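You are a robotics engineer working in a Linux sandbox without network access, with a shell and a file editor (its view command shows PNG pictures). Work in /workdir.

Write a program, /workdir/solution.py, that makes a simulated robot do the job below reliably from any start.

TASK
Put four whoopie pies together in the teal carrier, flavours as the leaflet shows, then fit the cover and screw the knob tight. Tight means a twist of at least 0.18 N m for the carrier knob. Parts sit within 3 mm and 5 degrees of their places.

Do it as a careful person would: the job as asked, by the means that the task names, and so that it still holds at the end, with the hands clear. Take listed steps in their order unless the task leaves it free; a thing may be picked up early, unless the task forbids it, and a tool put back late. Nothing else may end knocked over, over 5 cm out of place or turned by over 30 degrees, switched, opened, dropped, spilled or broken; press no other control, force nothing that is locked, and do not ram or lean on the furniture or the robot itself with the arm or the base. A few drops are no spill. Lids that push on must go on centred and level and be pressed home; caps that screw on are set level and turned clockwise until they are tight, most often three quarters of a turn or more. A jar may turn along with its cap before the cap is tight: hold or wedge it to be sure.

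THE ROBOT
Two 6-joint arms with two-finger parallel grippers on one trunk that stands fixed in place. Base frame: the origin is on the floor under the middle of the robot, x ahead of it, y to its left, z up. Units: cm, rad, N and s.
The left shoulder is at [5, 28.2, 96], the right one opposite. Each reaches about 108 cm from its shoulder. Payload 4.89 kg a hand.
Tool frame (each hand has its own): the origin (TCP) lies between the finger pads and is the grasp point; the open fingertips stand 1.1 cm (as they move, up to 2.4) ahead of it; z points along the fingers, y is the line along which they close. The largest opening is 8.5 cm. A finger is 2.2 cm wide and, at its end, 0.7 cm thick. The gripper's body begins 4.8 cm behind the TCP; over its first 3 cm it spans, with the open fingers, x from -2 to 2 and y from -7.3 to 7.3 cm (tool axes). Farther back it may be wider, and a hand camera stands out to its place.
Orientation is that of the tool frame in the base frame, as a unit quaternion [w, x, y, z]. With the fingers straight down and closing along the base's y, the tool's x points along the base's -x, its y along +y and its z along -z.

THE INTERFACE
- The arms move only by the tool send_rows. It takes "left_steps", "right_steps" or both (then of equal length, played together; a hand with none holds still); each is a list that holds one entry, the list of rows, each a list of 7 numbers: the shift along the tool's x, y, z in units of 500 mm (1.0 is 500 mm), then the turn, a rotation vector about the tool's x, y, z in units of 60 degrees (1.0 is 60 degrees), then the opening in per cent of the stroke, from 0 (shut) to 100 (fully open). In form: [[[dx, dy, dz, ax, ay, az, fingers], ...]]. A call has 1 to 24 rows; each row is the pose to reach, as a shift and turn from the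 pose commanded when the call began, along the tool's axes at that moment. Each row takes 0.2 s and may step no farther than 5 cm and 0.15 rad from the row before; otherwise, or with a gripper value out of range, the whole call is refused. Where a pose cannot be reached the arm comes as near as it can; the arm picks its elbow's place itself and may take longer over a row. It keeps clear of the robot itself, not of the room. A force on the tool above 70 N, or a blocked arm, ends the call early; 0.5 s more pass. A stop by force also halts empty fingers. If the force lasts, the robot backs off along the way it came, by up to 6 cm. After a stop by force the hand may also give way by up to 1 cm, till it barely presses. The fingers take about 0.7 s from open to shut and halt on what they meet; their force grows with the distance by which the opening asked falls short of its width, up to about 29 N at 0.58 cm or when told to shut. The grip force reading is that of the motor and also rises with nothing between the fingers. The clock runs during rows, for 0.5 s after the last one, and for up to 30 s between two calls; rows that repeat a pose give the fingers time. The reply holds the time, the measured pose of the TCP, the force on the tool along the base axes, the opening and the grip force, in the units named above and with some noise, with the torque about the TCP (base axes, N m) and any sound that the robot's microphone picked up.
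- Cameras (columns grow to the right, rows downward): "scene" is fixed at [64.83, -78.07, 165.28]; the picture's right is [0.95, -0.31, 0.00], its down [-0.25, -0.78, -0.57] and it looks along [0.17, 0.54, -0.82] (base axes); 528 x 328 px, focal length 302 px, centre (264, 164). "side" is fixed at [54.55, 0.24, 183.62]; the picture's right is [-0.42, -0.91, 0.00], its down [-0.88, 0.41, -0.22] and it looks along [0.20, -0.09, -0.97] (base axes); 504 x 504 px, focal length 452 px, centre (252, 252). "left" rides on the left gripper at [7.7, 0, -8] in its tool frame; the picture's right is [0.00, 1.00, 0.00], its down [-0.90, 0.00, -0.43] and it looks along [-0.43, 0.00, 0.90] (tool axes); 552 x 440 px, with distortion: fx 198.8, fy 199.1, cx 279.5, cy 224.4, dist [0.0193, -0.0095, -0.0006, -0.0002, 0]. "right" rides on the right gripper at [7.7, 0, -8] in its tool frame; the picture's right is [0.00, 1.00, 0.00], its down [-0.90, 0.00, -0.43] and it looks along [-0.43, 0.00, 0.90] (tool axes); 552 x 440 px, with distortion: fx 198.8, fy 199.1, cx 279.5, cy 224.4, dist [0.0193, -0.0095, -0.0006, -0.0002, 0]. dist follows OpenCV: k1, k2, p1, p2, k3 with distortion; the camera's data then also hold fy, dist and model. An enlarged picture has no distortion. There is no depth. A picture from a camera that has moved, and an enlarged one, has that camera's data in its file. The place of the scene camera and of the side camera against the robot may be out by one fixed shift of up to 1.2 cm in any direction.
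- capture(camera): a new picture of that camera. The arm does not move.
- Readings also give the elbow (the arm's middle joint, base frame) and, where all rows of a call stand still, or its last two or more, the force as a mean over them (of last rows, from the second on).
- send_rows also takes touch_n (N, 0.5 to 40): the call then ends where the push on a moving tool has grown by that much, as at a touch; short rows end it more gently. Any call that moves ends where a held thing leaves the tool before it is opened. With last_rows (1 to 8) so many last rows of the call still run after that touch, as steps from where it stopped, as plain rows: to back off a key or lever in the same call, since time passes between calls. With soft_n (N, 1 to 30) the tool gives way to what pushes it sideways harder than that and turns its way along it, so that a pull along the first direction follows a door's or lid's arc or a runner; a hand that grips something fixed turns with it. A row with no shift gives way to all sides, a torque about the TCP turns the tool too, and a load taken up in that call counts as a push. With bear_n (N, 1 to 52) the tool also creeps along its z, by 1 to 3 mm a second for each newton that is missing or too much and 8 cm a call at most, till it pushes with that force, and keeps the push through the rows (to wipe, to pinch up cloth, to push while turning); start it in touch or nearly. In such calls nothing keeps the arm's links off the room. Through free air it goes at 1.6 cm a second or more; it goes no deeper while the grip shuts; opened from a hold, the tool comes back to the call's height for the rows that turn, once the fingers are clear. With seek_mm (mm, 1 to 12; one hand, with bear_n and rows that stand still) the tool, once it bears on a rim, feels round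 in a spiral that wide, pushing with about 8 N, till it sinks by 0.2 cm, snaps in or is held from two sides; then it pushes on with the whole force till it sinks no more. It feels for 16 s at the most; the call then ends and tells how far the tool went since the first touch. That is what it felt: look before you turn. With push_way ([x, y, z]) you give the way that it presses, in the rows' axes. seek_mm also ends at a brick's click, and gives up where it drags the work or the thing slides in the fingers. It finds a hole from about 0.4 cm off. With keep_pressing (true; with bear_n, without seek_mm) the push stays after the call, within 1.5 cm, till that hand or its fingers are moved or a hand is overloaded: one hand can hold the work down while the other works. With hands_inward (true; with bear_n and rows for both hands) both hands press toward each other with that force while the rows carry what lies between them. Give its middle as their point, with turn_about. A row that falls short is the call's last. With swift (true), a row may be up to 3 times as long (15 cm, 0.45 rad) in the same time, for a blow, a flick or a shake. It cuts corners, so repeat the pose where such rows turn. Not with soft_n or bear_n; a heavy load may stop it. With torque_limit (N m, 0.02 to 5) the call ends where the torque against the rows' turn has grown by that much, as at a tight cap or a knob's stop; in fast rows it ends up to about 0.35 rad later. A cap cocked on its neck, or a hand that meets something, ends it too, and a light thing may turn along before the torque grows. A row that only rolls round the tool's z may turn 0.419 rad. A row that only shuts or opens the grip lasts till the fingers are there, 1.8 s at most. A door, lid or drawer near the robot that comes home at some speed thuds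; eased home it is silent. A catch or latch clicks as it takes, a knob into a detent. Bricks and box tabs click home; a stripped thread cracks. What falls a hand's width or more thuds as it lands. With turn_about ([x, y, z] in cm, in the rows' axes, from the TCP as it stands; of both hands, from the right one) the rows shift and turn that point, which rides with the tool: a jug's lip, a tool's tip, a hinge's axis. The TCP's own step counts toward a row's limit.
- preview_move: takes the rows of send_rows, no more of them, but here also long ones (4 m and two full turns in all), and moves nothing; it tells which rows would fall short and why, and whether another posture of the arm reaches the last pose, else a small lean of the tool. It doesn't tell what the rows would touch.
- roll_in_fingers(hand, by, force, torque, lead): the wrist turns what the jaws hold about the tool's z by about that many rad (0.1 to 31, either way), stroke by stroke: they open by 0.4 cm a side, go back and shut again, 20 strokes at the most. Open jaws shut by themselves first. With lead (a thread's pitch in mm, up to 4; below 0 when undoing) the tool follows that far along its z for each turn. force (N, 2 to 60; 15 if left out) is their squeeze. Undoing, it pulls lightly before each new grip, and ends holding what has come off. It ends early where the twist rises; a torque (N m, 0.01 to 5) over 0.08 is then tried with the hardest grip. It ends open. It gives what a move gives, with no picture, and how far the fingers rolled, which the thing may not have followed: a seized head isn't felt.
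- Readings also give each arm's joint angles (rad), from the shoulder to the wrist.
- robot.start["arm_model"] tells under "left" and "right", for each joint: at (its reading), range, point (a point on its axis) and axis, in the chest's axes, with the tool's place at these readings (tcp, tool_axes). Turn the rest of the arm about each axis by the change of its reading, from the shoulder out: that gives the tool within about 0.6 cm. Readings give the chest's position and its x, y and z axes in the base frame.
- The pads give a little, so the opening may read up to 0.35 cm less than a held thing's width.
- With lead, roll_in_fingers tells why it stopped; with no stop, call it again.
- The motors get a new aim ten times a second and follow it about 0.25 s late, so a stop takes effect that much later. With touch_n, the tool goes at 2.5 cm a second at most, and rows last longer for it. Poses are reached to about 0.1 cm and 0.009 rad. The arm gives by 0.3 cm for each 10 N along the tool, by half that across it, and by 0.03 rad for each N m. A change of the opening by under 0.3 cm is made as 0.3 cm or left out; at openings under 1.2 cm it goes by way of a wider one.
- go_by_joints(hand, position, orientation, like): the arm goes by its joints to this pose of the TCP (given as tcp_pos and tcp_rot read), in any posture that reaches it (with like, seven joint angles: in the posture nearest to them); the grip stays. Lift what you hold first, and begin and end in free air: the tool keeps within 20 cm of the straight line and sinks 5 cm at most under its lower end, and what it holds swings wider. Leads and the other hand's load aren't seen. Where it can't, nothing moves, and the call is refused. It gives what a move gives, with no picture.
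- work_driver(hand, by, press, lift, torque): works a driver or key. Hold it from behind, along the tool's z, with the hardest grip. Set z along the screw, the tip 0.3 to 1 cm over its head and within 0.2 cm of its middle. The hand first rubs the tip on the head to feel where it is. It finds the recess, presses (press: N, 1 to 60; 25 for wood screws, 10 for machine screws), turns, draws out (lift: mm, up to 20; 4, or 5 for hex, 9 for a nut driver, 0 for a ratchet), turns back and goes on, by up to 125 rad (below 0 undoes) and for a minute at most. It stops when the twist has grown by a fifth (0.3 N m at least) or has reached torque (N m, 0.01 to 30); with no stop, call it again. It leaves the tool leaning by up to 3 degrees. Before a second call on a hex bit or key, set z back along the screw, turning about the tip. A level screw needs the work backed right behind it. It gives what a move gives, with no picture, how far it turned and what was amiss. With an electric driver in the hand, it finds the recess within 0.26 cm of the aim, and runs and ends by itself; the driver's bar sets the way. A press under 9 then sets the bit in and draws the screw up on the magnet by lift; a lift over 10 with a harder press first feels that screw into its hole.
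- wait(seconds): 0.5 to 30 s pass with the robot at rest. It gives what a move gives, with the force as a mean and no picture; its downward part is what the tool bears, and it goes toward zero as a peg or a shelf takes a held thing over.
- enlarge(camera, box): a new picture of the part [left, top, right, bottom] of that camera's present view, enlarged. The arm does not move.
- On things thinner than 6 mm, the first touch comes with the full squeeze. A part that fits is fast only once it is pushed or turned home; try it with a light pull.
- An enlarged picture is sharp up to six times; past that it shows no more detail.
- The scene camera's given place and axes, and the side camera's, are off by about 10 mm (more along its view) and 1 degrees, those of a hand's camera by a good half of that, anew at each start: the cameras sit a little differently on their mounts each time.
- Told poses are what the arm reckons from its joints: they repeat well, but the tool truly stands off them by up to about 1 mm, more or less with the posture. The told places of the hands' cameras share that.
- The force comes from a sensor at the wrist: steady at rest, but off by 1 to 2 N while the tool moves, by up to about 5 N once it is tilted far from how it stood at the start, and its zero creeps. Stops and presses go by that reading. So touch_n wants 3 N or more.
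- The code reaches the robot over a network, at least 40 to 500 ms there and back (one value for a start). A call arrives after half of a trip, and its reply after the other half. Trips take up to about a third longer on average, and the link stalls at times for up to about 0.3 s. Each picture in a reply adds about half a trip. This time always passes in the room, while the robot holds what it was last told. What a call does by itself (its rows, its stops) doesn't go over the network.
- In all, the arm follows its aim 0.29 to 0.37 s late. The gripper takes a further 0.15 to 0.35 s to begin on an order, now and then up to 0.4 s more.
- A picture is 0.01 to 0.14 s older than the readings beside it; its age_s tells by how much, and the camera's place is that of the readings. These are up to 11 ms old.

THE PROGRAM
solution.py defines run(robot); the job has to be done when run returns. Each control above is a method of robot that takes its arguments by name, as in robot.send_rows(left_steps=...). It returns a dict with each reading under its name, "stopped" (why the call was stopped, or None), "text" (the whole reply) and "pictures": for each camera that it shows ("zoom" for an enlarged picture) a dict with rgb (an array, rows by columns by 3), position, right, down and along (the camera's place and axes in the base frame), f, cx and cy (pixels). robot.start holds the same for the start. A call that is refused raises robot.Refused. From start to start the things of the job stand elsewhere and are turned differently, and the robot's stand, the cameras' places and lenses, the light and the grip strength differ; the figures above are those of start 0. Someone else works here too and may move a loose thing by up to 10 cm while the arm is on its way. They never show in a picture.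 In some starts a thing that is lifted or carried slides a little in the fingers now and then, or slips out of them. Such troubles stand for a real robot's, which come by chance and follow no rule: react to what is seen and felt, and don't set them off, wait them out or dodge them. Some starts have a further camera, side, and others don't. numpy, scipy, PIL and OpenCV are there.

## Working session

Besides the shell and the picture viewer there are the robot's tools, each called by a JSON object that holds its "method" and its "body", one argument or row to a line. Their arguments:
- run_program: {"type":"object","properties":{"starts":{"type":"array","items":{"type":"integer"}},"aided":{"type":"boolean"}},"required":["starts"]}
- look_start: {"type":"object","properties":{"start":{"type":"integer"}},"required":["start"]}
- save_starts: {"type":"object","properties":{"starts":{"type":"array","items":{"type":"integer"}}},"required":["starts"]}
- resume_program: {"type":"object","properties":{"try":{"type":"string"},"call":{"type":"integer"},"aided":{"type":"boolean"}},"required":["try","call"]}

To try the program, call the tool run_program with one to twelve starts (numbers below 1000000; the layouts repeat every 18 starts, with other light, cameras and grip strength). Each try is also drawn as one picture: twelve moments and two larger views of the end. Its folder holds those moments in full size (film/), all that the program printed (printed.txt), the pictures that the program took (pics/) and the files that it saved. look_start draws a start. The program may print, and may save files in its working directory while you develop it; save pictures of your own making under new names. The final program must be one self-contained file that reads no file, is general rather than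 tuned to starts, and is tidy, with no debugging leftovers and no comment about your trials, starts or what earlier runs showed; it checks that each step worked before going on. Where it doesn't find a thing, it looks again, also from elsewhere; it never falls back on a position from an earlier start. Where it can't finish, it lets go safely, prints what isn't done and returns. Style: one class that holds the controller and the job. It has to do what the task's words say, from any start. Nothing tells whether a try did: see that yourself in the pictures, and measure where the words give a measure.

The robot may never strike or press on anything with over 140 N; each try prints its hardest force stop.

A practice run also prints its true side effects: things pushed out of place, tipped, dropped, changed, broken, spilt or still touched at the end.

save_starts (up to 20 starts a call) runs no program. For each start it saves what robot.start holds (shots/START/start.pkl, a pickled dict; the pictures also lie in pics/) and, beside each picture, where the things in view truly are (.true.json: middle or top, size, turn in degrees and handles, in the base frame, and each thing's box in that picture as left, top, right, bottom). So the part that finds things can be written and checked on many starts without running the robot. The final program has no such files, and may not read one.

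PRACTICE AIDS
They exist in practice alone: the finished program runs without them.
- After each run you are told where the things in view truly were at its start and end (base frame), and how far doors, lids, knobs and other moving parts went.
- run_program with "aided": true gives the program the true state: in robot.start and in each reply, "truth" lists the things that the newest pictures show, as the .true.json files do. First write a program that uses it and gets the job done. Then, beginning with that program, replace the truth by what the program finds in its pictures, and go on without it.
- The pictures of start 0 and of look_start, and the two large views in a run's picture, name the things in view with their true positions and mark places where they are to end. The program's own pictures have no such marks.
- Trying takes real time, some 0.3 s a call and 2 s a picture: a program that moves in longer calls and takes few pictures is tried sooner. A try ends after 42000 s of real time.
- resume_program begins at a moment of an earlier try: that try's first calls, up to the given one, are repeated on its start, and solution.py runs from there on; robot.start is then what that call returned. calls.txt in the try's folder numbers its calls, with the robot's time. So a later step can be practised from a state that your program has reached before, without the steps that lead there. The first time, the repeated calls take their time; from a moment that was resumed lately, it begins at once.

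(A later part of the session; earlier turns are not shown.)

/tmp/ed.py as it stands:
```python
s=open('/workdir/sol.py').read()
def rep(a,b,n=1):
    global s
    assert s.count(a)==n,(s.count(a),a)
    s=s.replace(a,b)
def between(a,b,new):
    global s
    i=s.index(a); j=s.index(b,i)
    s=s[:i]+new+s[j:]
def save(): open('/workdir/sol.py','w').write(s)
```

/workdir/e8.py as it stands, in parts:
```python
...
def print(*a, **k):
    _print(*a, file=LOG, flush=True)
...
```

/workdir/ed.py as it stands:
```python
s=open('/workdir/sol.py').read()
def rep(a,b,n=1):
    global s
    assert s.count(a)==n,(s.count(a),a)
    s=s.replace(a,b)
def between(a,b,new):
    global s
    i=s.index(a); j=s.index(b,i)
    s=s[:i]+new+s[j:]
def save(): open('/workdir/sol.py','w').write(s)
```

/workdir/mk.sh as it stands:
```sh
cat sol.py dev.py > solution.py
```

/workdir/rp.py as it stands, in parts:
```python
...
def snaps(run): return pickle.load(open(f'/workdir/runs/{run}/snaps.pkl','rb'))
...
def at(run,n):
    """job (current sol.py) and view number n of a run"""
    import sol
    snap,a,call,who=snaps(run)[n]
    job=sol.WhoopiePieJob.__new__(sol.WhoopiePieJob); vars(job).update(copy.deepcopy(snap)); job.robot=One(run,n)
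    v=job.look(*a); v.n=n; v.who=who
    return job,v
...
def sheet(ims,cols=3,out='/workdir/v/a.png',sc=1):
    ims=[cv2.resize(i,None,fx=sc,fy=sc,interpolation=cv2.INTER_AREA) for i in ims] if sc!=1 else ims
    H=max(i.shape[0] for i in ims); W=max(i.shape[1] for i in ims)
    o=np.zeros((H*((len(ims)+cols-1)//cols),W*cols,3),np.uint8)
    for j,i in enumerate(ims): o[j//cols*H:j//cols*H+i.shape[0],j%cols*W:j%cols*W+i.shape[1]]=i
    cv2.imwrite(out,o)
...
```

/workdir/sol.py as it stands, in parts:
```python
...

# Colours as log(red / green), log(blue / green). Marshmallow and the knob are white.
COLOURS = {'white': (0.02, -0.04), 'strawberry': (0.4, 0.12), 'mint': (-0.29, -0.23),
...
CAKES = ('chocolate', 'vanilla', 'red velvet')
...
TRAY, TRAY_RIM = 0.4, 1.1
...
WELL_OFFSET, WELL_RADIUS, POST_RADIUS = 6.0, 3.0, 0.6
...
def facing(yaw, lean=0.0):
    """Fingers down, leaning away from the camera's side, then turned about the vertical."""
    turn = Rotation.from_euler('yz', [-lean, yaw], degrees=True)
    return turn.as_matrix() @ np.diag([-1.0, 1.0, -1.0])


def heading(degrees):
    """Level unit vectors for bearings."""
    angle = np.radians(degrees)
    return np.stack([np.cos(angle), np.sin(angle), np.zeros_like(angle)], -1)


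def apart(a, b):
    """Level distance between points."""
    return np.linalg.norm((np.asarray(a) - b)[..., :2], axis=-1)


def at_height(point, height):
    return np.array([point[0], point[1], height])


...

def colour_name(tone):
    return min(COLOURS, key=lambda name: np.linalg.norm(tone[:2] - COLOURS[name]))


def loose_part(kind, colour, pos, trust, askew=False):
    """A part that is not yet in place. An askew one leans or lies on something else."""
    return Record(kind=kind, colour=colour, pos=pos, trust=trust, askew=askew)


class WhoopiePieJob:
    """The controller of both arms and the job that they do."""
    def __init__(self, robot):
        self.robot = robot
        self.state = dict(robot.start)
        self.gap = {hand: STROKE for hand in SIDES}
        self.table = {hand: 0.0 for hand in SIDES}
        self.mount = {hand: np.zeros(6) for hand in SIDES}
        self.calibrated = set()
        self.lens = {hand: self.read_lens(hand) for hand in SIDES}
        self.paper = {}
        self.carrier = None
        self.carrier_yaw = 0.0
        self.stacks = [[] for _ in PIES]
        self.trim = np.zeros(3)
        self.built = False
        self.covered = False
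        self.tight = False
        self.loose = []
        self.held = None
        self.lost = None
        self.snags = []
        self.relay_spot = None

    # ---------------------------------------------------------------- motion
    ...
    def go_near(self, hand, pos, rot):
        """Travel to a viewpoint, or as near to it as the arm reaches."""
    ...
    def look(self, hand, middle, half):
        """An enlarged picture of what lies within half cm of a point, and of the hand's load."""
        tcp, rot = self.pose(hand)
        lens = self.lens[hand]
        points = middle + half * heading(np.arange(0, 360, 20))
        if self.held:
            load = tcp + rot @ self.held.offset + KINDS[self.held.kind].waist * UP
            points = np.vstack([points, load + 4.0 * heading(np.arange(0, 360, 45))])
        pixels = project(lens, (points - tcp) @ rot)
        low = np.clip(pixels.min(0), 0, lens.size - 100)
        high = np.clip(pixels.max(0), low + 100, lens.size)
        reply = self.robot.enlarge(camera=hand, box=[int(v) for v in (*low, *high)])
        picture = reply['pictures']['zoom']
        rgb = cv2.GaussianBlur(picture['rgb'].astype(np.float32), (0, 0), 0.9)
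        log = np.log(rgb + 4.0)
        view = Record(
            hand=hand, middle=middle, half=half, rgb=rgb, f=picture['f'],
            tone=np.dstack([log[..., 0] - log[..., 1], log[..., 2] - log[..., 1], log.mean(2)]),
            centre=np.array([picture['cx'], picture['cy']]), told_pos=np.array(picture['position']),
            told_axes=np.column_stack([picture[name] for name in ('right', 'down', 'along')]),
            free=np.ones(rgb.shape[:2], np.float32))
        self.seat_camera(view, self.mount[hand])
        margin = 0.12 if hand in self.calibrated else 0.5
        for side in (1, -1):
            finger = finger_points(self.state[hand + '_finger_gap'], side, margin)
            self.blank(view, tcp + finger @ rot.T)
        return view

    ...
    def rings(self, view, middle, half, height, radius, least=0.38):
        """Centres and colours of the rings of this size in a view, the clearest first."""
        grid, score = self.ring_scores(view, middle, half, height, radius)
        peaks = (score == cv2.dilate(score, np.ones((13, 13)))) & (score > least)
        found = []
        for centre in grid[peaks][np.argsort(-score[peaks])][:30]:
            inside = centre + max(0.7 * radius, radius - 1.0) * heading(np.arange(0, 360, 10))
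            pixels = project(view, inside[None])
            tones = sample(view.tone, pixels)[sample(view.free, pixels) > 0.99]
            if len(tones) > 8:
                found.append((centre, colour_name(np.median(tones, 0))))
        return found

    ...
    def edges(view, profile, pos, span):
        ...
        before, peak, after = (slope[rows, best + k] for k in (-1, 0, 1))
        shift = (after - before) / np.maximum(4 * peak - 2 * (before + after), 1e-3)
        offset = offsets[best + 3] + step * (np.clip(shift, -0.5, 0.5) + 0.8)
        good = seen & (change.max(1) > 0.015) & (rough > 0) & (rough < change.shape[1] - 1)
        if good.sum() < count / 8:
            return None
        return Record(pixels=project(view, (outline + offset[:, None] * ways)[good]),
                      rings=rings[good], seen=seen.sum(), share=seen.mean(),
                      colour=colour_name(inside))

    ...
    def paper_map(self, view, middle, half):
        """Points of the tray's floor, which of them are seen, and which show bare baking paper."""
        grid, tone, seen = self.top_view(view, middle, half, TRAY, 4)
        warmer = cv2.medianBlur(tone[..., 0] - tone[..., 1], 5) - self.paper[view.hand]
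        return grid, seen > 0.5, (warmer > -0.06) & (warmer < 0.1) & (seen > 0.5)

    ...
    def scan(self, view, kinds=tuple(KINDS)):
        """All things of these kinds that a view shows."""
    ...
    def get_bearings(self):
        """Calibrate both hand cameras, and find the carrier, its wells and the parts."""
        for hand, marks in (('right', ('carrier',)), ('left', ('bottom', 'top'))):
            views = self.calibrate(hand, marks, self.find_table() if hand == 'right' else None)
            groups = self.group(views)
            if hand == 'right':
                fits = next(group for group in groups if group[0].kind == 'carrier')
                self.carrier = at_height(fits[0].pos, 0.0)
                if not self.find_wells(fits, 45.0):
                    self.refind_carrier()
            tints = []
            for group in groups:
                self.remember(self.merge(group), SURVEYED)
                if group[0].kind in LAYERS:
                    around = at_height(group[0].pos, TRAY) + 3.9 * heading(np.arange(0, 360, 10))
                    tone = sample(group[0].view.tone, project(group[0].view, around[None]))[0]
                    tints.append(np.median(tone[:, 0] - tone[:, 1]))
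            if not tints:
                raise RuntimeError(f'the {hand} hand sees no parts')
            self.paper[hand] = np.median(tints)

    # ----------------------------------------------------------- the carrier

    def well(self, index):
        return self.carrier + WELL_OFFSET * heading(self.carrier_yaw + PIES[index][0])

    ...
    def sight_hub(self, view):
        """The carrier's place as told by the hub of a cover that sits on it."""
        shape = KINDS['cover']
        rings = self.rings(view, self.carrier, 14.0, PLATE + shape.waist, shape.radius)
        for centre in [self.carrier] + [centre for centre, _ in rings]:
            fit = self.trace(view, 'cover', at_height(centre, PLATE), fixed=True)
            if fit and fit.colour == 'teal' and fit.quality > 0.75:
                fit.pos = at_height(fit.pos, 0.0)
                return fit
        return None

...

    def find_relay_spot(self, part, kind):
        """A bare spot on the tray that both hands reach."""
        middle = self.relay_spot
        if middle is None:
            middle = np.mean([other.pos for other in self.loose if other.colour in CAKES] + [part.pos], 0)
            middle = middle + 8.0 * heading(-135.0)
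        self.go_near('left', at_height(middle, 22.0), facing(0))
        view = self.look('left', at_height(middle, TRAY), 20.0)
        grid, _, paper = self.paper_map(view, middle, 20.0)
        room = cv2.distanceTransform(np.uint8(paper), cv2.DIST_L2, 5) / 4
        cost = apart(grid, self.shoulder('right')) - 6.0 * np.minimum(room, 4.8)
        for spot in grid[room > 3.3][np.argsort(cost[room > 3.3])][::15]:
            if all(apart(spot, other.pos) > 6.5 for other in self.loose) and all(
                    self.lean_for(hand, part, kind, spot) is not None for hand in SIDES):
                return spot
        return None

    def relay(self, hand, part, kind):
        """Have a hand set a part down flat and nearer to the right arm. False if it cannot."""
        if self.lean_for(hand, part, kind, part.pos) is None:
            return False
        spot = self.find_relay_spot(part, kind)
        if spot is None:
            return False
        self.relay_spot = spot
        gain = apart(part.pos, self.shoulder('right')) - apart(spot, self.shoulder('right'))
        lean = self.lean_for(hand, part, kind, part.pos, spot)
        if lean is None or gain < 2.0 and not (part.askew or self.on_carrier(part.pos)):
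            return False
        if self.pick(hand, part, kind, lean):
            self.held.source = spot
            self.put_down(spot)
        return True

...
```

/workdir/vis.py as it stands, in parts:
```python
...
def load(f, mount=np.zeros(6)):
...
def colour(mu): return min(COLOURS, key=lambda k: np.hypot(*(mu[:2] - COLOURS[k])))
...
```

```bash
cd /workdir; cat > q.py <<'E'
import pickle,numpy as np,collections
import sol
D=pickle.load(open('tones0.pkl','rb'))+pickle.load(open('tones1.pkl','rb'))
print(len(D))
by=collections.defaultdict(list)
for d in D: by[(d[3] if d[3] in('knob','cover','carrier') else 'food',d[4])].append(d)
for k,v in sorted(by.items()):
    T=np.array([np.r_[d[7],d[7][2]-d[8][0],d[7][2]-d[8][1]] for d in v])
    bad=[d for d in v if d[6]!=d[4]]
    print(k,len(v),'bad',len(bad),collections.Counter((d[6],d[0]) for d in bad).most_common(5))
    for i,nm in enumerate(['RG','BG','L','L-50','L-90']):
        print('    ',nm,np.round(np.percentile(T[:,i],[0,1,10,50,90,99,100]),2))
E
python3 q.py; cat rp.py; cat dev.py
```

```text
5559
('carrier', 'teal') 558 bad 0 []
     RG [-0.77 -0.74 -0.67 -0.6  -0.48 -0.34 -0.28]
     BG [-0.11 -0.09 -0.06 -0.01  0.03  0.08  0.09]
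     L [3.65 3.72 3.86 4.07 4.29 4.49 4.61]
     L-50 [-0.62 -0.57 -0.49 -0.3  -0.15 -0.04  0.  ]
     L-90 [-1.25 -1.16 -1.06 -0.91 -0.79 -0.72 -0.69]
('cover', 'teal') 203 bad 0 []
     RG [-0.74 -0.71 -0.65 -0.55 -0.48 -0.42 -0.41]
     BG [-0.1  -0.09 -0.04 -0.01  0.03  0.07  0.08]
     L [3.37 3.4  3.54 3.75 4.01 4.22 4.25]
     L-50 [-1.17 -1.16 -1.06 -0.84 -0.7  -0.63 -0.6 ]
     L-90 [-1.43 -1.39 -1.32 -1.12 -0.93 -0.79 -0.76]
('food', 'chocolate') 1479 bad 0 []
     RG [0.26 0.28 0.32 0.37 0.43 0.5  0.61]
     BG [-0.4  -0.31 -0.24 -0.17 -0.13 -0.08 -0.04]
     L [2.31 2.53 2.84 3.34 3.73 4.   4.17]
     L-50 [-1.97 -1.8  -1.47 -1.12 -0.79 -0.55 -0.09]
     L-90 [-2.58 -2.4  -2.13 -1.57 -1.27 -1.18 -0.98]
('food', 'mint') 340 bad 0 []
     RG [-0.37 -0.36 -0.34 -0.3  -0.24 -0.22 -0.21]
     BG [-0.34 -0.34 -0.29 -0.24 -0.21 -0.16 -0.15]
     L [3.66 3.75 3.89 4.13 4.52 4.86 4.96]
     L-50 [-0.81 -0.77 -0.59 -0.21  0.01  0.11  0.15]
     L-90 [-1.26 -1.22 -1.1  -0.8  -0.37 -0.34 -0.28]
('food', 'red velvet') 859 bad 0 []
     RG [0.91 0.95 1.02 1.1  1.2  1.28 1.41]
     BG [-0.25 -0.14 -0.09 -0.03  0.02  0.07  0.09]
     L [2.5  2.65 2.92 3.49 3.87 4.09 4.26]
     L-50 [-1.95 -1.64 -1.36 -0.94 -0.56 -0.38 -0.25]
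     L-90 [-2.42 -2.31 -2.06 -1.41 -1.15 -1.04 -0.99]
('food', 'strawberry') 342 bad 0 []
     RG [0.34 0.35 0.37 0.41 0.46 0.49 0.54]
     BG [0.02 0.03 0.08 0.12 0.16 0.2  0.22]
     L [3.84 3.86 3.99 4.32 4.7  4.95 5.12]
     L-50 [-0.74 -0.68 -0.46 -0.11  0.12  0.24  0.28]
     L-90 [-1.17 -1.11 -0.95 -0.56 -0.29 -0.19 -0.17]
('food', 'vanilla') 741 bad 0 []
     RG [0.16 0.18 0.2  0.24 0.29 0.36 0.42]
     BG [-0.78 -0.74 -0.67 -0.6  -0.55 -0.5  -0.47]
     L [3.43 3.56 3.77 4.19 4.55 4.79 4.9 ]
     L-50 [-1.14 -0.93 -0.61 -0.22  0.03  0.42  0.62]
     L-90 [-1.48 -1.39 -1.16 -0.72 -0.43 -0.32 -0.12]
('food', 'white') 770 bad 0 []
     RG [-0.05 -0.04 -0.02  0.02  0.07  0.11  0.15]
     BG [-0.16 -0.13 -0.09 -0.04 -0.01  0.03  0.05]
     L [3.82 4.03 4.2  4.62 5.07 5.32 5.43]
     L-50 [-0.33 -0.23 -0.12  0.14  0.59  0.83  0.91]
     L-90 [-1.01 -0.94 -0.73 -0.27  0.06  0.09  0.14]
('knob', 'white') 267 bad 6 [(('chocolate', '036_start90'), 6)]
     RG [-0.08 -0.07 -0.04  0.    0.06  0.18  0.18]
     BG [-0.19 -0.19 -0.07 -0.02  0.03  0.06  0.07]
     L [3.94 3.99 4.16 4.76 5.08 5.23 5.32]
     L-50 [-0.43 -0.41 -0.29  0.06  0.31  0.7   0.72]
     L-90 [-0.97 -0.95 -0.81 -0.06  0.05  0.14  0.17]
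"""replay helpers"""
import pickle, cv2, numpy as np, os, sys, copy, functools, importlib
sys.path.insert(0,'/workdir')
@functools.lru_cache(3)
def tape(run): return run,pickle.load(open(f'/workdir/runs/{run}/tape.pkl','rb'))
@functools.lru_cache(3)
def snaps(run): return pickle.load(open(f'/workdir/runs/{run}/snaps.pkl','rb'))
def unpack(run,r):
    r=dict(r)
    if r.get('pictures'): r['pictures']={c:{**p,'rgb':cv2.imread(f'/workdir/runs/{run}/pics/'+p['rgb'] if isinstance(p['rgb'],str) else zooms(run)[p['rgb']-1])[...,::-1].copy()} for c,p in r['pictures'].items()}
    return r
class Fake:
    replay=True
    class Refused(Exception): pass
    def __init__(s,T,i=0): s.run,s.T=T; s.i=i; s.start=unpack(s.run,s.T[0][2])
    def __getattr__(s,name):
        def call(**kw):
            s.i+=1; assert s.T[s.i][0]==name,(s.i,name,s.T[s.i][0]); return unpack(s.run,s.T[s.i][2])
        return call
@functools.lru_cache(9)
def zooms(run):
    import glob
    return sorted(glob.glob(f'/workdir/runs/{run}/pics/*_zoom.png'),key=lambda f:int(os.path.basename(f).split('_')[0]))
def crop(im,v,g,half=5,size=400):
    import sol
    c=sol.project(v,np.array(g,float)).astype(int); r=int(half*v.f/np.linalg.norm(v.pos-g))
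    im=cv2.copyMakeBorder(im,900,900,900,900,0)[c[1]+900-r:c[1]+900+r,c[0]+900-r:c[0]+900+r]
    im=cv2.resize(im,(size,size),interpolation=cv2.INTER_CUBIC); cv2.putText(im,str(v.n),(3,14),0,.5,(0,255,255),1)
    return im
class One:
    def __init__(s,run,n):
        import json
        f=zooms(run)[n-1][:-4]; s.p={k:np.array(v) if isinstance(v,list) else v for k,v in json.load(open(f+'.json')).items()}
        s.p['rgb']=cv2.imread(f+'.png')[...,::-1].copy()
    def enlarge(s,**k): return {'pictures':{'zoom':s.p}}
def at(run,n):
    """job (current sol.py) and view number n of a run"""
    import sol
    snap,a,call,who=snaps(run)[n]
    job=sol.WhoopiePieJob.__new__(sol.WhoopiePieJob); vars(job).update(copy.deepcopy(snap)); job.robot=One(run,n)
    v=job.look(*a); v.n=n; v.who=who
    return job,v
def show(job,v,fits=(),extra=(),gain=True):
    import sol
    im=v.rgb[...,::-1]; im=np.clip((im/np.percentile(im,99))**.7*255,0,255).astype(np.uint8).copy()
    im[(v.free<.5)&(cv2.dilate(v.free,np.ones((3,3)))>.5)]=(255,0,255)
    for f in fits:
        if f is None: continue
        for prof in sol.KINDS[f.kind].outlines[:1]:
            e=getattr(f,'edge',None) or job.edges(v,prof,f.pos,.2)
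            if e is None: continue
            res=sol.apart(sol.unproject(v,e.pixels,f.pos[2]+e.rings[:,1]),f.pos)-e.rings[:,0]
            for p,r in zip(e.pixels,res): cv2.circle(im,tuple(np.round(p).astype(int)),1,(0,255,0) if abs(r)<.1 else (0,0,255),-1)
        p=sol.project(v,f.pos+[0,0,sol.KINDS[f.kind].waist]).astype(int)
        cv2.putText(im,'%s %.2f z%.1f'%(f.kind[:3],getattr(f,'quality',0),f.pos[2]),(p[0]-40,p[1]),0,.4,(0,255,255),1)
    for P in extra:
        for p in sol.project(v,np.atleast_2d(P)): cv2.circle(im,tuple(np.round(p).astype(int)),1,(255,255,0),-1)
    cv2.putText(im,str(v.n),(3,14),0,.5,(0,255,255),1)
    return im
def sheet(ims,cols=3,out='/workdir/v/a.png',sc=1):
    ims=[cv2.resize(i,None,fx=sc,fy=sc,interpolation=cv2.INTER_AREA) for i in ims] if sc!=1 else ims
    H=max(i.shape[0] for i in ims); W=max(i.shape[1] for i in ims)
    o=np.zeros((H*((len(ims)+cols-1)//cols),W*cols,3),np.uint8)
    for j,i in enumerate(ims): o[j//cols*H:j//cols*H+i.shape[0],j%cols*W:j%cols*W+i.shape[1]]=i
    cv2.imwrite(out,o)
if __name__=='__main__':
    run=sys.argv[1]; src=open(f'/workdir/runs/{run}/solution.py').read().split('# ======== development')[0]+open('/workdir/dev.py').read()
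    os.makedirs('/tmp/rp',exist_ok=True); os.chdir('/tmp/rp'); g={'__name__':'x'}; exec(src,g)
    if len(sys.argv)>2: g['_MAXPICS']=int(sys.argv[2])
    g['run'](Fake(tape(run))); os.system(f'cp snaps.pkl /workdir/runs/{run}/; cp log.txt /workdir/runs/{run}/log2.txt')


# ======== development harness (not part of the final program) ========
import pickle as _pk, time as _time, traceback as _tb, functools as _ft
_LOG = open('log.txt', 'w')
def _r(v):
    if isinstance(v, np.ndarray): return str(np.round(v, 2).tolist()) if v.size < 8 else ('yaw%.0f lean%.0f' % (np.degrees(np.arctan2(-v[0, 1], v[1, 1])), np.degrees(np.arcsin(-v[2, 0]))) if v.shape == (3, 3) else '..')
    if isinstance(v, (float, np.floating)): return '%.2f' % v
    if isinstance(v, Record):
        if hasattr(v, 'tone'): return 'view%d' % v.n
        return '<' + ' '.join(_r(x) if k in ('kind', 'colour', 'pos') else k[0] + '=' + _r(x) for k, x in vars(v).items() if k in ('kind', 'colour', 'pos', 'quality', 'share', 'trust', 'offset', 'lean', 'yaw', 'head', 'tilt', 'bearing', 'score', 'level', 'hand')) + '>'
    if isinstance(v, (list, tuple)): return '[' + ', '.join(_r(x) for x in v[:14]) + ']'
    return '' if callable(v) else str(v)
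def _log(*a): print(*[_r(x) for x in a], file=_LOG, flush=True)
class _Tape:
    def __init__(s, robot): s.r = robot; s.start = robot.start; s.Refused = robot.Refused; s.tape = [('start', {}, {**robot.start, 'pictures': {c: {**p, 'rgb': '000_%s.png' % c} for c, p in (robot.start.get('pictures') or {}).items()}})]; s.n = 0; s.pics = 0
    def __getattr__(s, name):
        def call(**kw):
            r = getattr(s.r, name)(**kw); s.n += 1; k = dict(r)
            if r.get('pictures'):
                s.pics += 1
                k['pictures'] = {c: {**p, 'rgb': s.pics} for c, p in r['pictures'].items()}
            k.pop('truth', None); s.tape.append((name, {a: (len(b[0]) if 'steps' in a else b) for a, b in kw.items()}, k))
            if (r.get('stopped') and 'left the tool' not in r['stopped']) or r.get('heard') or name == 'roll_in_fingers' or 'bear_n' in kw:
                h = 'left' if 'left_steps' in kw else 'right'
                _log('      ! call', s.n, 't', r.get('time_s'), (r.get('stopped') or '')[:90], r.get('heard') or '', r.get(h + '_tcp_pos'), 'gap', r.get(h + '_finger_gap'), r.get(h + '_grip_force'), 'F', r.get(h + '_ft_force'), 'T', r.get(h + '_torque'), r.get('fingers rolled', ''))
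            return r
        return call
_depth = [0]
def _wrap(name, before=False):
    f = getattr(WhoopiePieJob, name)
    def g(s, *a, **k):
        pad = ' ' * _depth[0]; n0 = s.robot.n
        if before: _log(pad + name, *(a if name not in ('inspect', 'find_fallen_knob') else a[:name == 'inspect']), 't', s.state['time_s'])
        _depth[0] += 1
        try: r = f(s, *a, **k)
        finally: _depth[0] -= 1
        extra = []
        if name == 'sight_load' and s.held: extra = [s.held.offset, s.state[s.held.hand + '_finger_gap'], s.state[s.held.hand + '_grip_force']]
        if name == 'sight_carrier' and r: extra = ['d', r.pos - s.carrier]
        if name == 'pick' and s.held: extra = [s.held.offset, s.state[a[0] + '_finger_gap'], s.state[a[0] + '_grip_force'], s.pose(a[0])[1]]
        if name == 'set_gap': extra = [s.state[a[0] + '_finger_gap'], s.state[a[0] + '_grip_force']]
        if name == 'set_gap' and s.robot.n - n0 < 5: return r
        if name == 'adjust': extra = [s.mount[a[0]][:3], np.degrees(s.mount[a[0]][3:]), s.table[a[0]]]; a = ()
        if name == 'find_wells': extra = [s.carrier_yaw]; a = ()
        if name == 'measure_layer': a = (a[0], a[2])
        if name in ('get_bearings', 'survey'): extra = ['\n   '.join(_r(p) for p in s.loose), s.paper, s.carrier]
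        if name in ('pick', 'put_down'): a = ()
        if not before or r is not None or extra: _log(pad + name + ' ->', *(() if before else a), '=', r, *extra)
        return r
    setattr(WhoopiePieJob, name, g)
for _n in ('get_bearings', 'survey', 'inspect', 'add_layer', 'fit_cover', 'fit_knob', 'pick', 'put_down', 'recover', 'refind_carrier', 'tighten', 'right_knob', 'find_fallen_knob'):
    if hasattr(WhoopiePieJob, _n): _wrap(_n, True)
for _n in ('adjust', 'find_wells', 'sight_part', 'sight_load', 'sight_carrier', 'measure_layer', 'find_relay_spot', 'release', 'set_gap', 'squeezes', 'twist', 'cover_is_on', 'pies_are_whole', 'knob_is_home', 'plan_righting'): _wrap(_n)
_fkp = WhoopiePieJob.fit_knob_pose
def _fkp2(s, views, near, levels, step):
    r = _fkp(s, views, near, levels, step)
    if step < 20 or r.score > .4: _log('    knob_pose', step, views[-1], r)
    return r
WhoopiePieJob.fit_knob_pose = _fkp2
_move = WhoopiePieJob.move
def _move2(s, hand, pos, rot=None, *a, **k):
    n = s.robot.n; r = _move(s, hand, pos, rot, *a, **k)
    if not r or s.robot.n - n > 2: _log('      ~ move', hand, pos, rot, r, 'calls', s.robot.n - n, 'off', s.pose(hand)[0] - pos, s.pose(hand)[1], sys._getframe(1).f_code.co_name)
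    return r
WhoopiePieJob.move = _move2
_look = WhoopiePieJob.look
def _look2(s, *a, **k):
    import copy
    snap = copy.deepcopy({k2: x for k2, x in vars(s).items() if k2 != 'robot'}); snap['state'] = {k2: x for k2, x in snap['state'].items() if k2 not in ('pictures', 'truth', 'text')}
    v = _look(s, *a, **k); v.n = s.robot.pics; _SNAPS[v.n] = (snap, a, s.robot.n, sys._getframe(1).f_code.co_name)
    if v.n > _MAXPICS: raise KeyboardInterrupt('too many pictures')
    return v
import sys
_SNAPS = {}; _MAXPICS = 230
WhoopiePieJob.look = _look2
def _score(tape, job):
    T = {}
    for cam in ('scene', 'side'):
        try:
            for t in tape.r.capture(camera=cam).get('truth') or []: T[t['name'], tuple(t['centre'])] = t
        except Exception: pass
    T = list(T.values()); car = [t for t in T if t['name'] == 'pie carrier']
    if not car: return
    c = np.array(car[0]['centre']); yaw = (car[0]['yaw'] + 45) % 90 - 45
    _log('TRUTH carrier', c, yaw, 'mine', job.carrier, job.carrier_yaw)
    for t in sorted(T, key=lambda t: t['centre'][2]):
        if any(w in t['name'] for w in ('cap', 'filling', 'knob', 'cover')) and 'tray' not in t['name']:
            p = np.array(t['centre']); ws = [c + 6 * heading(yaw + b) for b, _, _ in PIES] + [c]; i = int(np.argmin([apart(p, w) for w in ws]))
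            _log('TRUTH', t['name'][:14], 'well', i, (p - ws[i])[:2], 'foot', t['foot_top_z'][0], 'tilt', t['tilt'])
def run(robot):
    tape = _Tape(robot); t0 = _time.time(); job = WhoopiePieJob(tape)
    try: job.run()
    except BaseException: _log(_tb.format_exc()); print('CRASH', _tb.format_exc()[-300:])
    _log('END t', job.state['time_s'], 'calls', tape.n, 'pics', tape.pics, 'real', _time.time() - t0)
    _pk.dump(_SNAPS, open('snaps.pkl', 'wb'))
    if getattr(robot, 'replay', False) is not True:
        _pk.dump(tape.tape, open('tape.pkl', 'wb'))
        if robot.start.get('truth'): _score(tape, job)
```

```bash
cd /workdir; cat > q.py <<'E'
import pickle,numpy as np,collections
import sol
D=pickle.load(open('tones0.pkl','rb'))+pickle.load(open('tones1.pkl','rb'))
X=np.array([np.r_[d[7][:2],d[7][2]-d[8][1]] for d in D]); Y=[d[4] for d in D]
P={'white':(0.02,-0.04,-0.35),'strawberry':(0.42,0.11,-0.6),'mint':(-0.29,-0.24,-0.75),'chocolate':(0.38,-0.18,-1.6),'vanilla':(0.25,-0.6,-0.7),'red velvet':(1.1,-0.04,-1.45),'teal':(-0.55,0.0,-0.95)}
N=list(P); C=np.array([P[n] for n in N]); y=np.array([N.index(k) for k in Y])
print([np.round(x,2).tolist() for x,d in zip(X,D) if d[6]!=d[4]])
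for w in (0,.1,.15,.2,.25,.3,.4):
    out=[]
    for sh in ((0,0,0),(.16,-.15,0.),(.16,-.15,.4),(-.08,.08,0),(-.08,.08,-.4),(0,0,-.6),(0,0,.6)):
        d=np.linalg.norm((X[:,None]+sh-C)*(1,1,w),axis=-1)
        own=d[np.arange(len(y)),y].copy(); d[np.arange(len(y)),y]=9
        m=d.min(1)-own
        out.append('%4d %5.2f'%((m<0).sum(),m.min()))
    print(w,' | '.join(out))
E
python3 q.py
```

```text
[[0.18, -0.18, -0.12], [0.18, -0.19, -0.12], [0.18, -0.19, -0.12], [0.18, -0.19, -0.11], [0.18, -0.18, -0.12], [0.18, -0.19, -0.12]]
0    9 -0.09 | 1095 -0.35 | 1095 -0.35 |   96 -0.12 |   96 -0.12 |    9 -0.09 |    9 -0.09
0.1    3 -0.08 |  889 -0.35 |  788 -0.35 |   61 -0.11 |   37 -0.10 |    8 -0.07 |    3 -0.09
0.15    3 -0.08 |  705 -0.35 |  590 -0.35 |   38 -0.09 |   25 -0.10 |    3 -0.06 |    7 -0.09
0.2    3 -0.08 |  576 -0.35 |  547 -0.35 |   32 -0.09 |   24 -0.09 |    5 -0.04 |   18 -0.09
0.25    3 -0.07 |  524 -0.34 |  543 -0.36 |   22 -0.09 |   29 -0.09 |    4 -0.07 |   67 -0.10
0.3    3 -0.06 |  494 -0.34 |  565 -0.36 |   20 -0.10 |   45 -0.10 |   38 -0.12 |  213 -0.15
0.4    3 -0.05 |  474 -0.33 |  652 -0.36 |   22 -0.11 |  105 -0.11 |  221 -0.23 |  577 -0.26
```

```bash
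cd /workdir; ls shots | tr '\n' ' '; ls runs | wc -l; ls runs | tail -14 | tr '\n' ' '; ls runs/036_start90; df -h /workdir | tail -1; nproc
```

```text
0 1 10 11 12 13 14 15 16 17 2 3 4 5 6 7 8 9 134
035_start78 035_start81 036_start82 036_start83 036_start84 036_start85 036_start86 036_start87 036_start88 036_start89 036_start90 036_start91 036_start92 036_start93 calls.txt
film
film.png
log.txt
pics
printed.txt
snaps.pkl
solution.py
tape.pkl
/dev/vda        252G  6.9G   75G   9% /
2
```

```bash
cd /workdir; cat > q.py <<'E'
import cv2,glob,numpy as np
from rp import sheet
seen={}
for d in sorted(glob.glob('runs/*_start*')):
    s=int(d.split('start')[1].split('_')[0])
    if glob.glob(d+'/pics/000_scene.png'): seen[s]=d
print(len(seen))
ims=[]
for s in sorted(seen)[-48:]:
    im=cv2.imread(seen[s]+'/pics/000_scene.png')[40:300,130:480].copy()
    cv2.putText(im,str(s),(3,20),0,.7,(0,255,255),2); ims.append(im)
sheet(ims,8,sc=.68)
E
python3 q.py
```

```text
84
```

View /workdir/v/a.png

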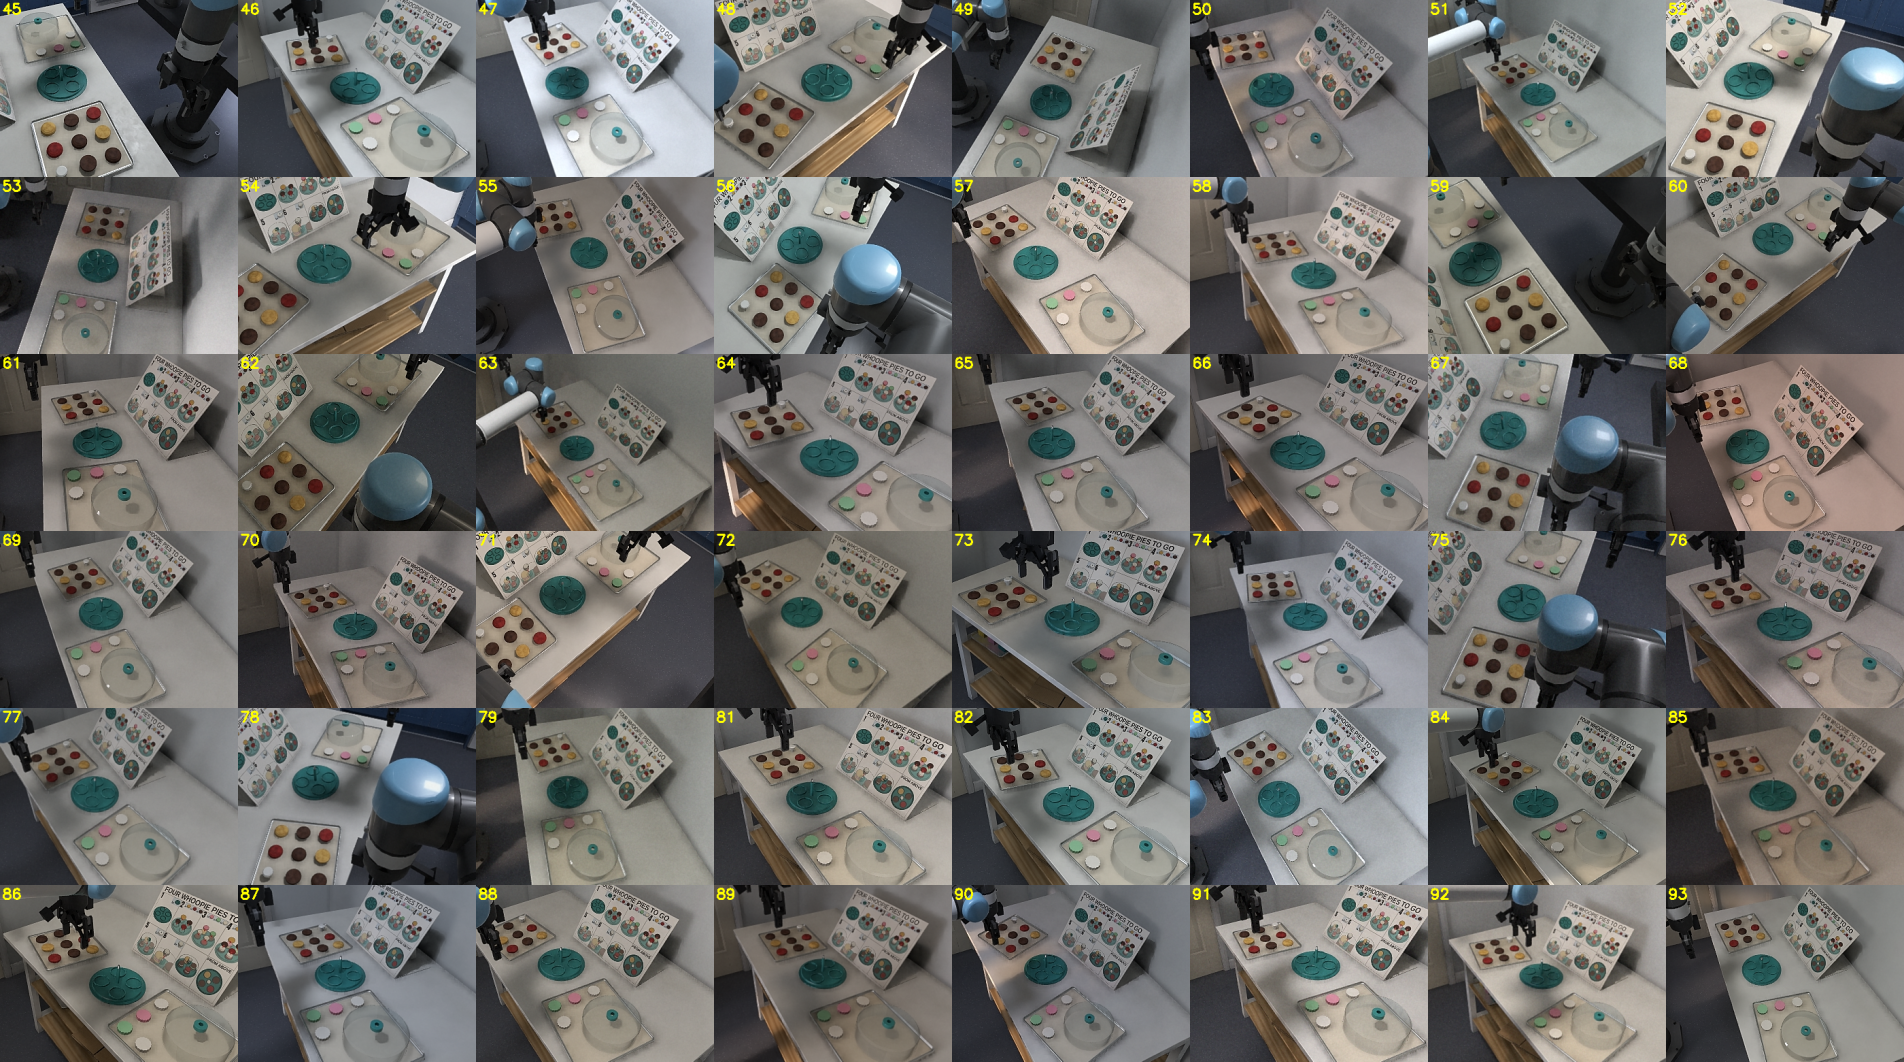

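```bash
cd /workdir; cat > q.py <<'E'
import pickle,numpy as np,collections
D=pickle.load(open('tones0.pkl','rb'))+pickle.load(open('tones1.pkl','rb'))
X=np.array([np.r_[d[7][:2],d[7][2]-d[8][1]] for d in D]); Y=[d[4] for d in D]
N=sorted(set(Y)); y=np.array([N.index(k) for k in Y])
M=np.array([np.median(X[y==i],0) for i in range(len(N))]); print(dict(zip(N,np.round(M,2).tolist())))
SH=((0,0,0),(.08,-.075,.15),(.16,-.15,0.),(.16,-.15,.4),(-.06,.06,-.2),(0,0,-.5),(0,0,.5))
for k in (0,.3,.45):
  C=M+k*np.array([.16,-.15,0])
  for wu,w in ((1,.2),(.7,.15),(.5,.1),(.5,.15),(.5,.2),(.35,.1),(.35,.15)):
    A=np.array([[wu*.707,-wu*.707,0],[.707,.707,0],[0,0,w]])
    out=[];cf=collections.Counter()
    for sh in SH:
        d=np.linalg.norm((X[:,None]+sh-C)@A.T,axis=-1); p=d.argmin(1)
        out.append('%4d'%((p!=y).sum())); cf.update((N[a][:4],N[b][:4]) for a,b in zip(y[p!=y],p[p!=y]))
    print(k,wu,w,' '.join(out),cf.most_common(3))
E
python3 q.py
```

```text
{'chocolate': [0.37, -0.17, -1.57], 'mint': [-0.3, -0.24, -0.8], 'red velvet': [1.1, -0.03, -1.41], 'strawberry': [0.41, 0.12, -0.56], 'teal': [-0.59, -0.01, -0.95], 'vanilla': [0.24, -0.6, -0.72], 'white': [0.01, -0.04, -0.23]}
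0 1 0.2    8  117  684  588    2    8   15 [(('teal', 'mint'), 1230), (('whit', 'choc'), 144), (('whit', 'vani'), 17)]
0 0.7 0.15   12  125  576  552    2    8   15 [(('teal', 'mint'), 1221), (('whit', 'choc'), 56), (('teal', 'whit'), 6)]
0 0.5 0.1   14  137  514  522    3   13   16 [(('teal', 'mint'), 1193), (('whit', 'choc'), 15), (('teal', 'whit'), 11)]
0 0.5 0.15   14  136  499  539    3   12   19 [(('teal', 'mint'), 1208), (('teal', 'whit'), 7), (('whit', 'choc'), 5)]
0 0.5 0.2   14  134  494  567    4   39   26 [(('teal', 'mint'), 1231), (('whit', 'choc'), 36), (('teal', 'whit'), 5)]
0 0.35 0.1   26  158  463  497    8   17   36 [(('teal', 'mint'), 1190), (('teal', 'whit'), 12), (('mint', 'vani'), 2)]
0 0.35 0.15   22  158  453  532   10   20   46 [(('teal', 'mint'), 1220), (('teal', 'whit'), 9), (('whit', 'choc'), 7)]
0.3 1 0.2    1   24  274  293   61    0   28 [(('teal', 'mint'), 563), (('mint', 'teal'), 57), (('whit', 'choc'), 18)]
0.3 0.7 0.15    1   27  266  284   54    1    5 [(('teal', 'mint'), 567), (('mint', 'teal'), 54), (('whit', 'choc'), 11)]
0.3 0.5 0.1    5   40  257  275   48    4    6 [(('teal', 'mint'), 579), (('mint', 'teal'), 48), (('teal', 'whit'), 8)]
0.3 0.5 0.15    5   41  248  294   53    2    7 [(('teal', 'mint'), 591), (('mint', 'teal'), 53), (('teal', 'whit'), 5)]
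0.3 0.5 0.2    5   39  240  332   65   11   23 [(('teal', 'mint'), 621), (('mint', 'teal'), 69), (('choc', 'whit'), 15)]
0.3 0.35 0.1    8   58  242  281   48    7   13 [(('teal', 'mint'), 601), (('mint', 'teal'), 45), (('teal', 'whit'), 11)]
0.3 0.35 0.15    8   60  231  321   64    9   14 [(('teal', 'mint'), 634), (('mint', 'teal'), 65), (('teal', 'whit'), 7)]
0.45 1 0.2    7   14  156  161  177    6   74 [(('teal', 'mint'), 318), (('mint', 'teal'), 170), (('choc', 'whit'), 50)]
0.45 0.7 0.15    6   16  149  167  149    7   18 [(('teal', 'mint'), 329), (('mint', 'teal'), 162), (('choc', 'whit'), 18)]
0.45 0.5 0.1    4   18  156  170  144    7    4 [(('teal', 'mint'), 343), (('mint', 'teal'), 153), (('teal', 'whit'), 6)]
0.45 0.5 0.15    4   19  147  188  143   10   11 [(('teal', 'mint'), 353), (('mint', 'teal'), 156), (('choc', 'whit'), 8)]
0.45 0.5 0.2    6   18  140  211  141   20   34 [(('teal', 'mint'), 372), (('mint', 'teal'), 164), (('choc', 'whit'), 29)]
0.45 0.35 0.1    8   36  167  191  125   11    7 [(('teal', 'mint'), 404), (('mint', 'teal'), 130), (('teal', 'whit'), 11)]
0.45 0.35 0.15   10   36  158  220  137   24   15 [(('teal', 'mint'), 428), (('mint', 'teal'), 160), (('teal', 'whit'), 6)]
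```

```bash
cd /workdir; cat > e.py <<'E'
exec(open('/workdir/ed.py').read())
between("# Colours as log(red / green)","CAKES = ",'''# Colours as log(red / green), log(blue / green) and log(brightness / that of a picture's light parts).
# Marshmallow and the knob are white.
COLOURS = {'white': (0.05, -0.07, -0.3), 'strawberry': (0.44, 0.09, -0.55), 'mint': (-0.27, -0.26, -0.8),
           'chocolate': (0.41, -0.2, -1.55), 'vanilla': (0.28, -0.63, -0.7),
           'red velvet': (1.1, -0.06, -1.4), 'teal': (-0.52, -0.02, -0.95)}
''')
between("def colour_name(tone):","def loose_part(",'''def colour_name(tone, radius):
    """The nearest colour. Warm light turns teal toward mint, but no mint thing is wider than a well."""
    name = min(COLOURS, key=lambda name: np.linalg.norm((tone - COLOURS[name]) * (1.0, 1.0, 0.17)))
    return 'teal' if name == 'mint' and radius > WELL_RADIUS else name


''')
rep("colour_name(np.median(tones, 0))","colour_name(np.median(tones, 0), radius)")
rep("colour=colour_name(inside))","colour=colour_name(inside, profile[0, 0]))")
rep('''        log = np.log(rgb + 4.0)
''','''        log = np.log(rgb + 4.0)
        log -= np.percentile(log.mean(2), 90)
''')
rep("if fit and fit.colour == 'teal' and fit.quality > 0.75:","if fit and fit.colour in ('teal', 'mint') and fit.quality > 0.75:")
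rep('''        self.relay_spot = None
''','')
rep('''        self.paper = {}
''','''        self.paper = {}
        self.tray = None
''')
rep('''            self.paper[hand] = np.median(tints)
''','''            self.paper[hand] = np.median(tints)
        cakes = [part.pos for part in self.loose if part.colour in CAKES]
        self.tray = at_height(np.mean(cakes, 0), TRAY)
''')
between("    def find_relay_spot(","        cost = apart(grid",'''    def find_relay_spot(self, part, kind):
        """A bare spot on the cakes' tray that both hands reach."""
        middle = self.tray + 8.0 * heading(-135.0)
        self.go_near('left', at_height(middle, 22.0), facing(0))
        grid, _, paper = self.paper_map(self.look('left', middle, 20.0), middle, 20.0)
        room = cv2.distanceTransform(np.uint8(paper), cv2.DIST_L2, 5) / 4 * (apart(grid, self.tray) < 14.5)
''')
rep('''        self.relay_spot = spot
''','')
save()
E
python3 e.py; python3 -c "
import sol; print(sol.__file__)"; grep -n "relay_spot\|self.tray" sol.py; awk 'length>110' sol.py | wc -l
cat > q.py <<'E'
from rp import *
import sol,glob,re
# spots against the cakes' mean
ds=[]
for d in sorted(glob.glob('runs/03[46]_start*')+glob.glob('runs/029_start*')):
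    run=d[5:]; S=snaps(run)
    n=next((n for n in S if S[n][3]=='sight_part'),None)
    if n is None: continue
    m=np.mean([p.pos for p in S[n][0]['loose'] if p.colour in sol.CAKES],0)
    sp=[eval(x) for x in re.findall(r'find_relay_spot -> .* = (\[.*?\])',open(d+'/log.txt').read())]
    ds.append((run[-2:],len(sp),max([round(float(sol.apart(s,m)),1) for s in sp] or [0])))
print(ds)
for n in (113,116,129):
    job,v=at('036_start90',n); print(n,v.who,[(f.kind,f.colour,np.round(f.pos,1).tolist(),round(f.quality,2)) for f in job.scan(v)])
E
python3 q.py
```

```text
/workdir/sol.py
198:        self.tray = None
781:        self.tray = at_height(np.mean(cakes, 0), TRAY)
1139:    def find_relay_spot(self, part, kind):
1141:        middle = self.tray + 8.0 * heading(-135.0)
1144:        room = cv2.distanceTransform(np.uint8(paper), cv2.DIST_L2, 5) / 4 * (apart(grid, self.tray) < 14.5)
1156:        spot = self.find_relay_spot(part, kind)
1199:        spot = self.find_relay_spot(part, 'knob')
0
[('33', 6, 10.2), ('43', 4, 10.1), ('47', 4, 10.3), ('50', 5, 10.2), ('51', 4, 10.2), ('52', 7, 10.2), ('53', 6, 10.5), ('54', 5, 10.1), ('55', 6, 10.1), ('56', 4, 10.2), ('57', 8, 10.7), ('58', 6, 10.1), ('68', 4, 10.2), ('69', 5, 10.4), ('70', 7, 10.4), ('71', 6, 10.5), ('72', 6, 10.2), ('73', 2, 10.1), ('74', 4, 10.2), ('75', 6, 10.3), ('76', 6, 10.1), ('77', 3, 10.5), ('78', 5, 10.3), ('79', 5, 10.1), ('82', 4, 10.2), ('83', 4, 10.3), ('84', 4, 10.2), ('85', 3, 10.5), ('86', 4, 10.2), ('87', 6, 10.2), ('88', 7, 10.2), ('89', 6, 10.5), ('90', 6, 28.2), ('91', 6, 10.5), ('92', 4, 10.2), ('93', 7, 10.3)]
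113 find_relay_spot [('filling', 'white', [80.9, -9.7, 5.9], np.float64(0.94))]
116 sight_part [('knob', 'white', [66.3, -7.9, 1.1], np.float64(0.88))]
129 sight_part [('knob', 'white', [67.0, -7.9, -0.2], np.float64(0.83))]
```

```bash
cd /workdir; cat > q.py <<'E'
from rp import *
import sol,sol_v9,glob,collections,time
k=int(sys.argv[1]); t0=time.time(); tot=0; diff=0
for d in sorted(glob.glob('runs/03[46]_start*')+glob.glob('runs/029_start50'))[k::2]:
    run=d[5:]; S=snaps(run)
    for n in list(S)[22+k::11]:
        if time.time()-t0>520: break
        job,v=at(run,n)
        old=sol_v9.WhoopiePieJob.__new__(sol_v9.WhoopiePieJob); vars(old).update(vars(job)); w=old.look(*S[n][1])
        A=job.scan(v); B=old.scan(w); tot+=len(B)
        f=lambda P,Q:[(p.kind,p.colour,np.round(p.pos,1).tolist(),round(float(p.quality),2)) for p in P if not any(q.kind==p.kind and q.colour==p.colour and sol.apart(p.pos,q.pos)<.3 for q in Q)]
        a,b=f(A,B),f(B,A)
        if a or b: diff+=1; print(run,n,v.who,'NEW',a,'OLD',b,flush=True)
print(tot,diff,time.time()-t0)
E
(OMP_NUM_THREADS=1 python3 q.py 0 > o0.txt 2>&1 &  OMP_NUM_THREADS=1 python3 q.py 1 > o1.txt 2>&1; wait); cut -c1-220 o0.txt o1.txt | head -50
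```

```text
034_start69 111 view_carrier NEW [('filling', 'white', [84.6, -9.7, 7.1], 0.94)] OLD [('top', 'chocolate', [86.1, -9.1, 4.3], 0.92)]
034_start77 100 line_up NEW [('carrier', 'teal', [81.1, -13.7, 0.0], 0.67), ('filling', 'white', [83.4, -10.0, 6.5], 0.76)] OLD [('top', 'chocolate', [85.1, -9.4, 4.6], 0.76)]
036_start89 111 line_up NEW [('filling', 'white', [87.2, -7.4, 5.2], 0.75)] OLD [('bottom', 'chocolate', [88.1, -7.2, 3.2], 0.74)]
036_start93 122 sight_part NEW [('filling', 'mint', [78.0, -6.3, 2.9], 0.73)] OLD [('filling', 'white', [78.0, -6.3, 2.9], 0.73)]
400 4 105.67916131019592
034_start72 101 add_layer NEW [('carrier', 'teal', [88.2, -14.4, 0.0], 0.63)] OLD []
034_start72 123 line_up NEW [('filling', 'strawberry', [83.5, -18.2, 6.0], 0.76)] OLD [('top', 'chocolate', [83.9, -18.6, 4.5], 0.77)]
034_start74 112 find_relay_spot NEW [('filling', 'white', [80.3, -7.6, 4.2], 0.76)] OLD []
034_start76 134 view_carrier NEW [('carrier', 'teal', [88.0, -12.2, 0.1], 0.71), ('bottom', 'chocolate', [93.1, -8.7, 3.6], 0.85)] OLD [('top', 'chocolate', [93.1, -8.7, 4.4], 0.82)]
036_start84 145 view_carrier NEW [('carrier', 'teal', [76.8, -15.2, 0.1], 0.62), ('filling', 'strawberry', [72.7, -19.1, 6.5], 0.94)] OLD [('top', 'chocolate', [72.8, -19.6, 4.6], 0.85)]
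036_start86 112 view_carrier NEW [('carrier', 'teal', [77.1, -14.5, 0.1], 0.7)] OLD []
036_start88 134 line_up NEW [('filling', 'white', [91.1, -4.4, 6.9], 0.85)] OLD [('top', 'chocolate', [92.9, -3.8, 4.3], 0.86)]
036_start90 112 view_carrier NEW [('filling', 'strawberry', [83.7, -18.0, 6.5], 0.91)] OLD [('top', 'chocolate', [83.9, -18.4, 4.5], 0.86)]
036_start90 145 overview NEW [('filling', 'strawberry', [83.3, -19.6, 5.8], 0.81)] OLD [('top', 'chocolate', [83.9, -18.5, 4.6], 0.95)]
036_start90 156 overview NEW [('filling', 'strawberry', [83.2, -19.6, 5.9], 0.82)] OLD [('top', 'chocolate', [83.9, -18.5, 4.6], 0.95)]
036_start90 178 overview NEW [('filling', 'strawberry', [83.2, -17.9, 6.1], 0.77)] OLD [('top', 'chocolate', [84.0, -18.5, 4.4], 0.93), ('bottom', 'chocolate', [92.7, -10.2, 3.7], 0.86)]
036_start90 189 view_carrier NEW [('filling', 'strawberry', [83.8, -18.0, 6.5], 0.95)] OLD [('top', 'chocolate', [84.0, -18.4, 4.6], 0.89)]
036_start90 200 sight_part NEW [('knob', 'white', [67.0, -7.9, -0.2], 0.84)] OLD []
036_start92 112 line_up NEW [('carrier', 'teal', [83.6, -11.4, 0.0], 0.79)] OLD []
430 14 103.75627970695496
```

```bash
cd /workdir; cp sol.py sol_v10.py; sh mk.sh; python3 -m pyflakes sol.py 2>&1 | head; python3 -c "import ast;ast.parse(open('solution.py').read())"
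```

```text
python3.13: No module named pyflakes
```

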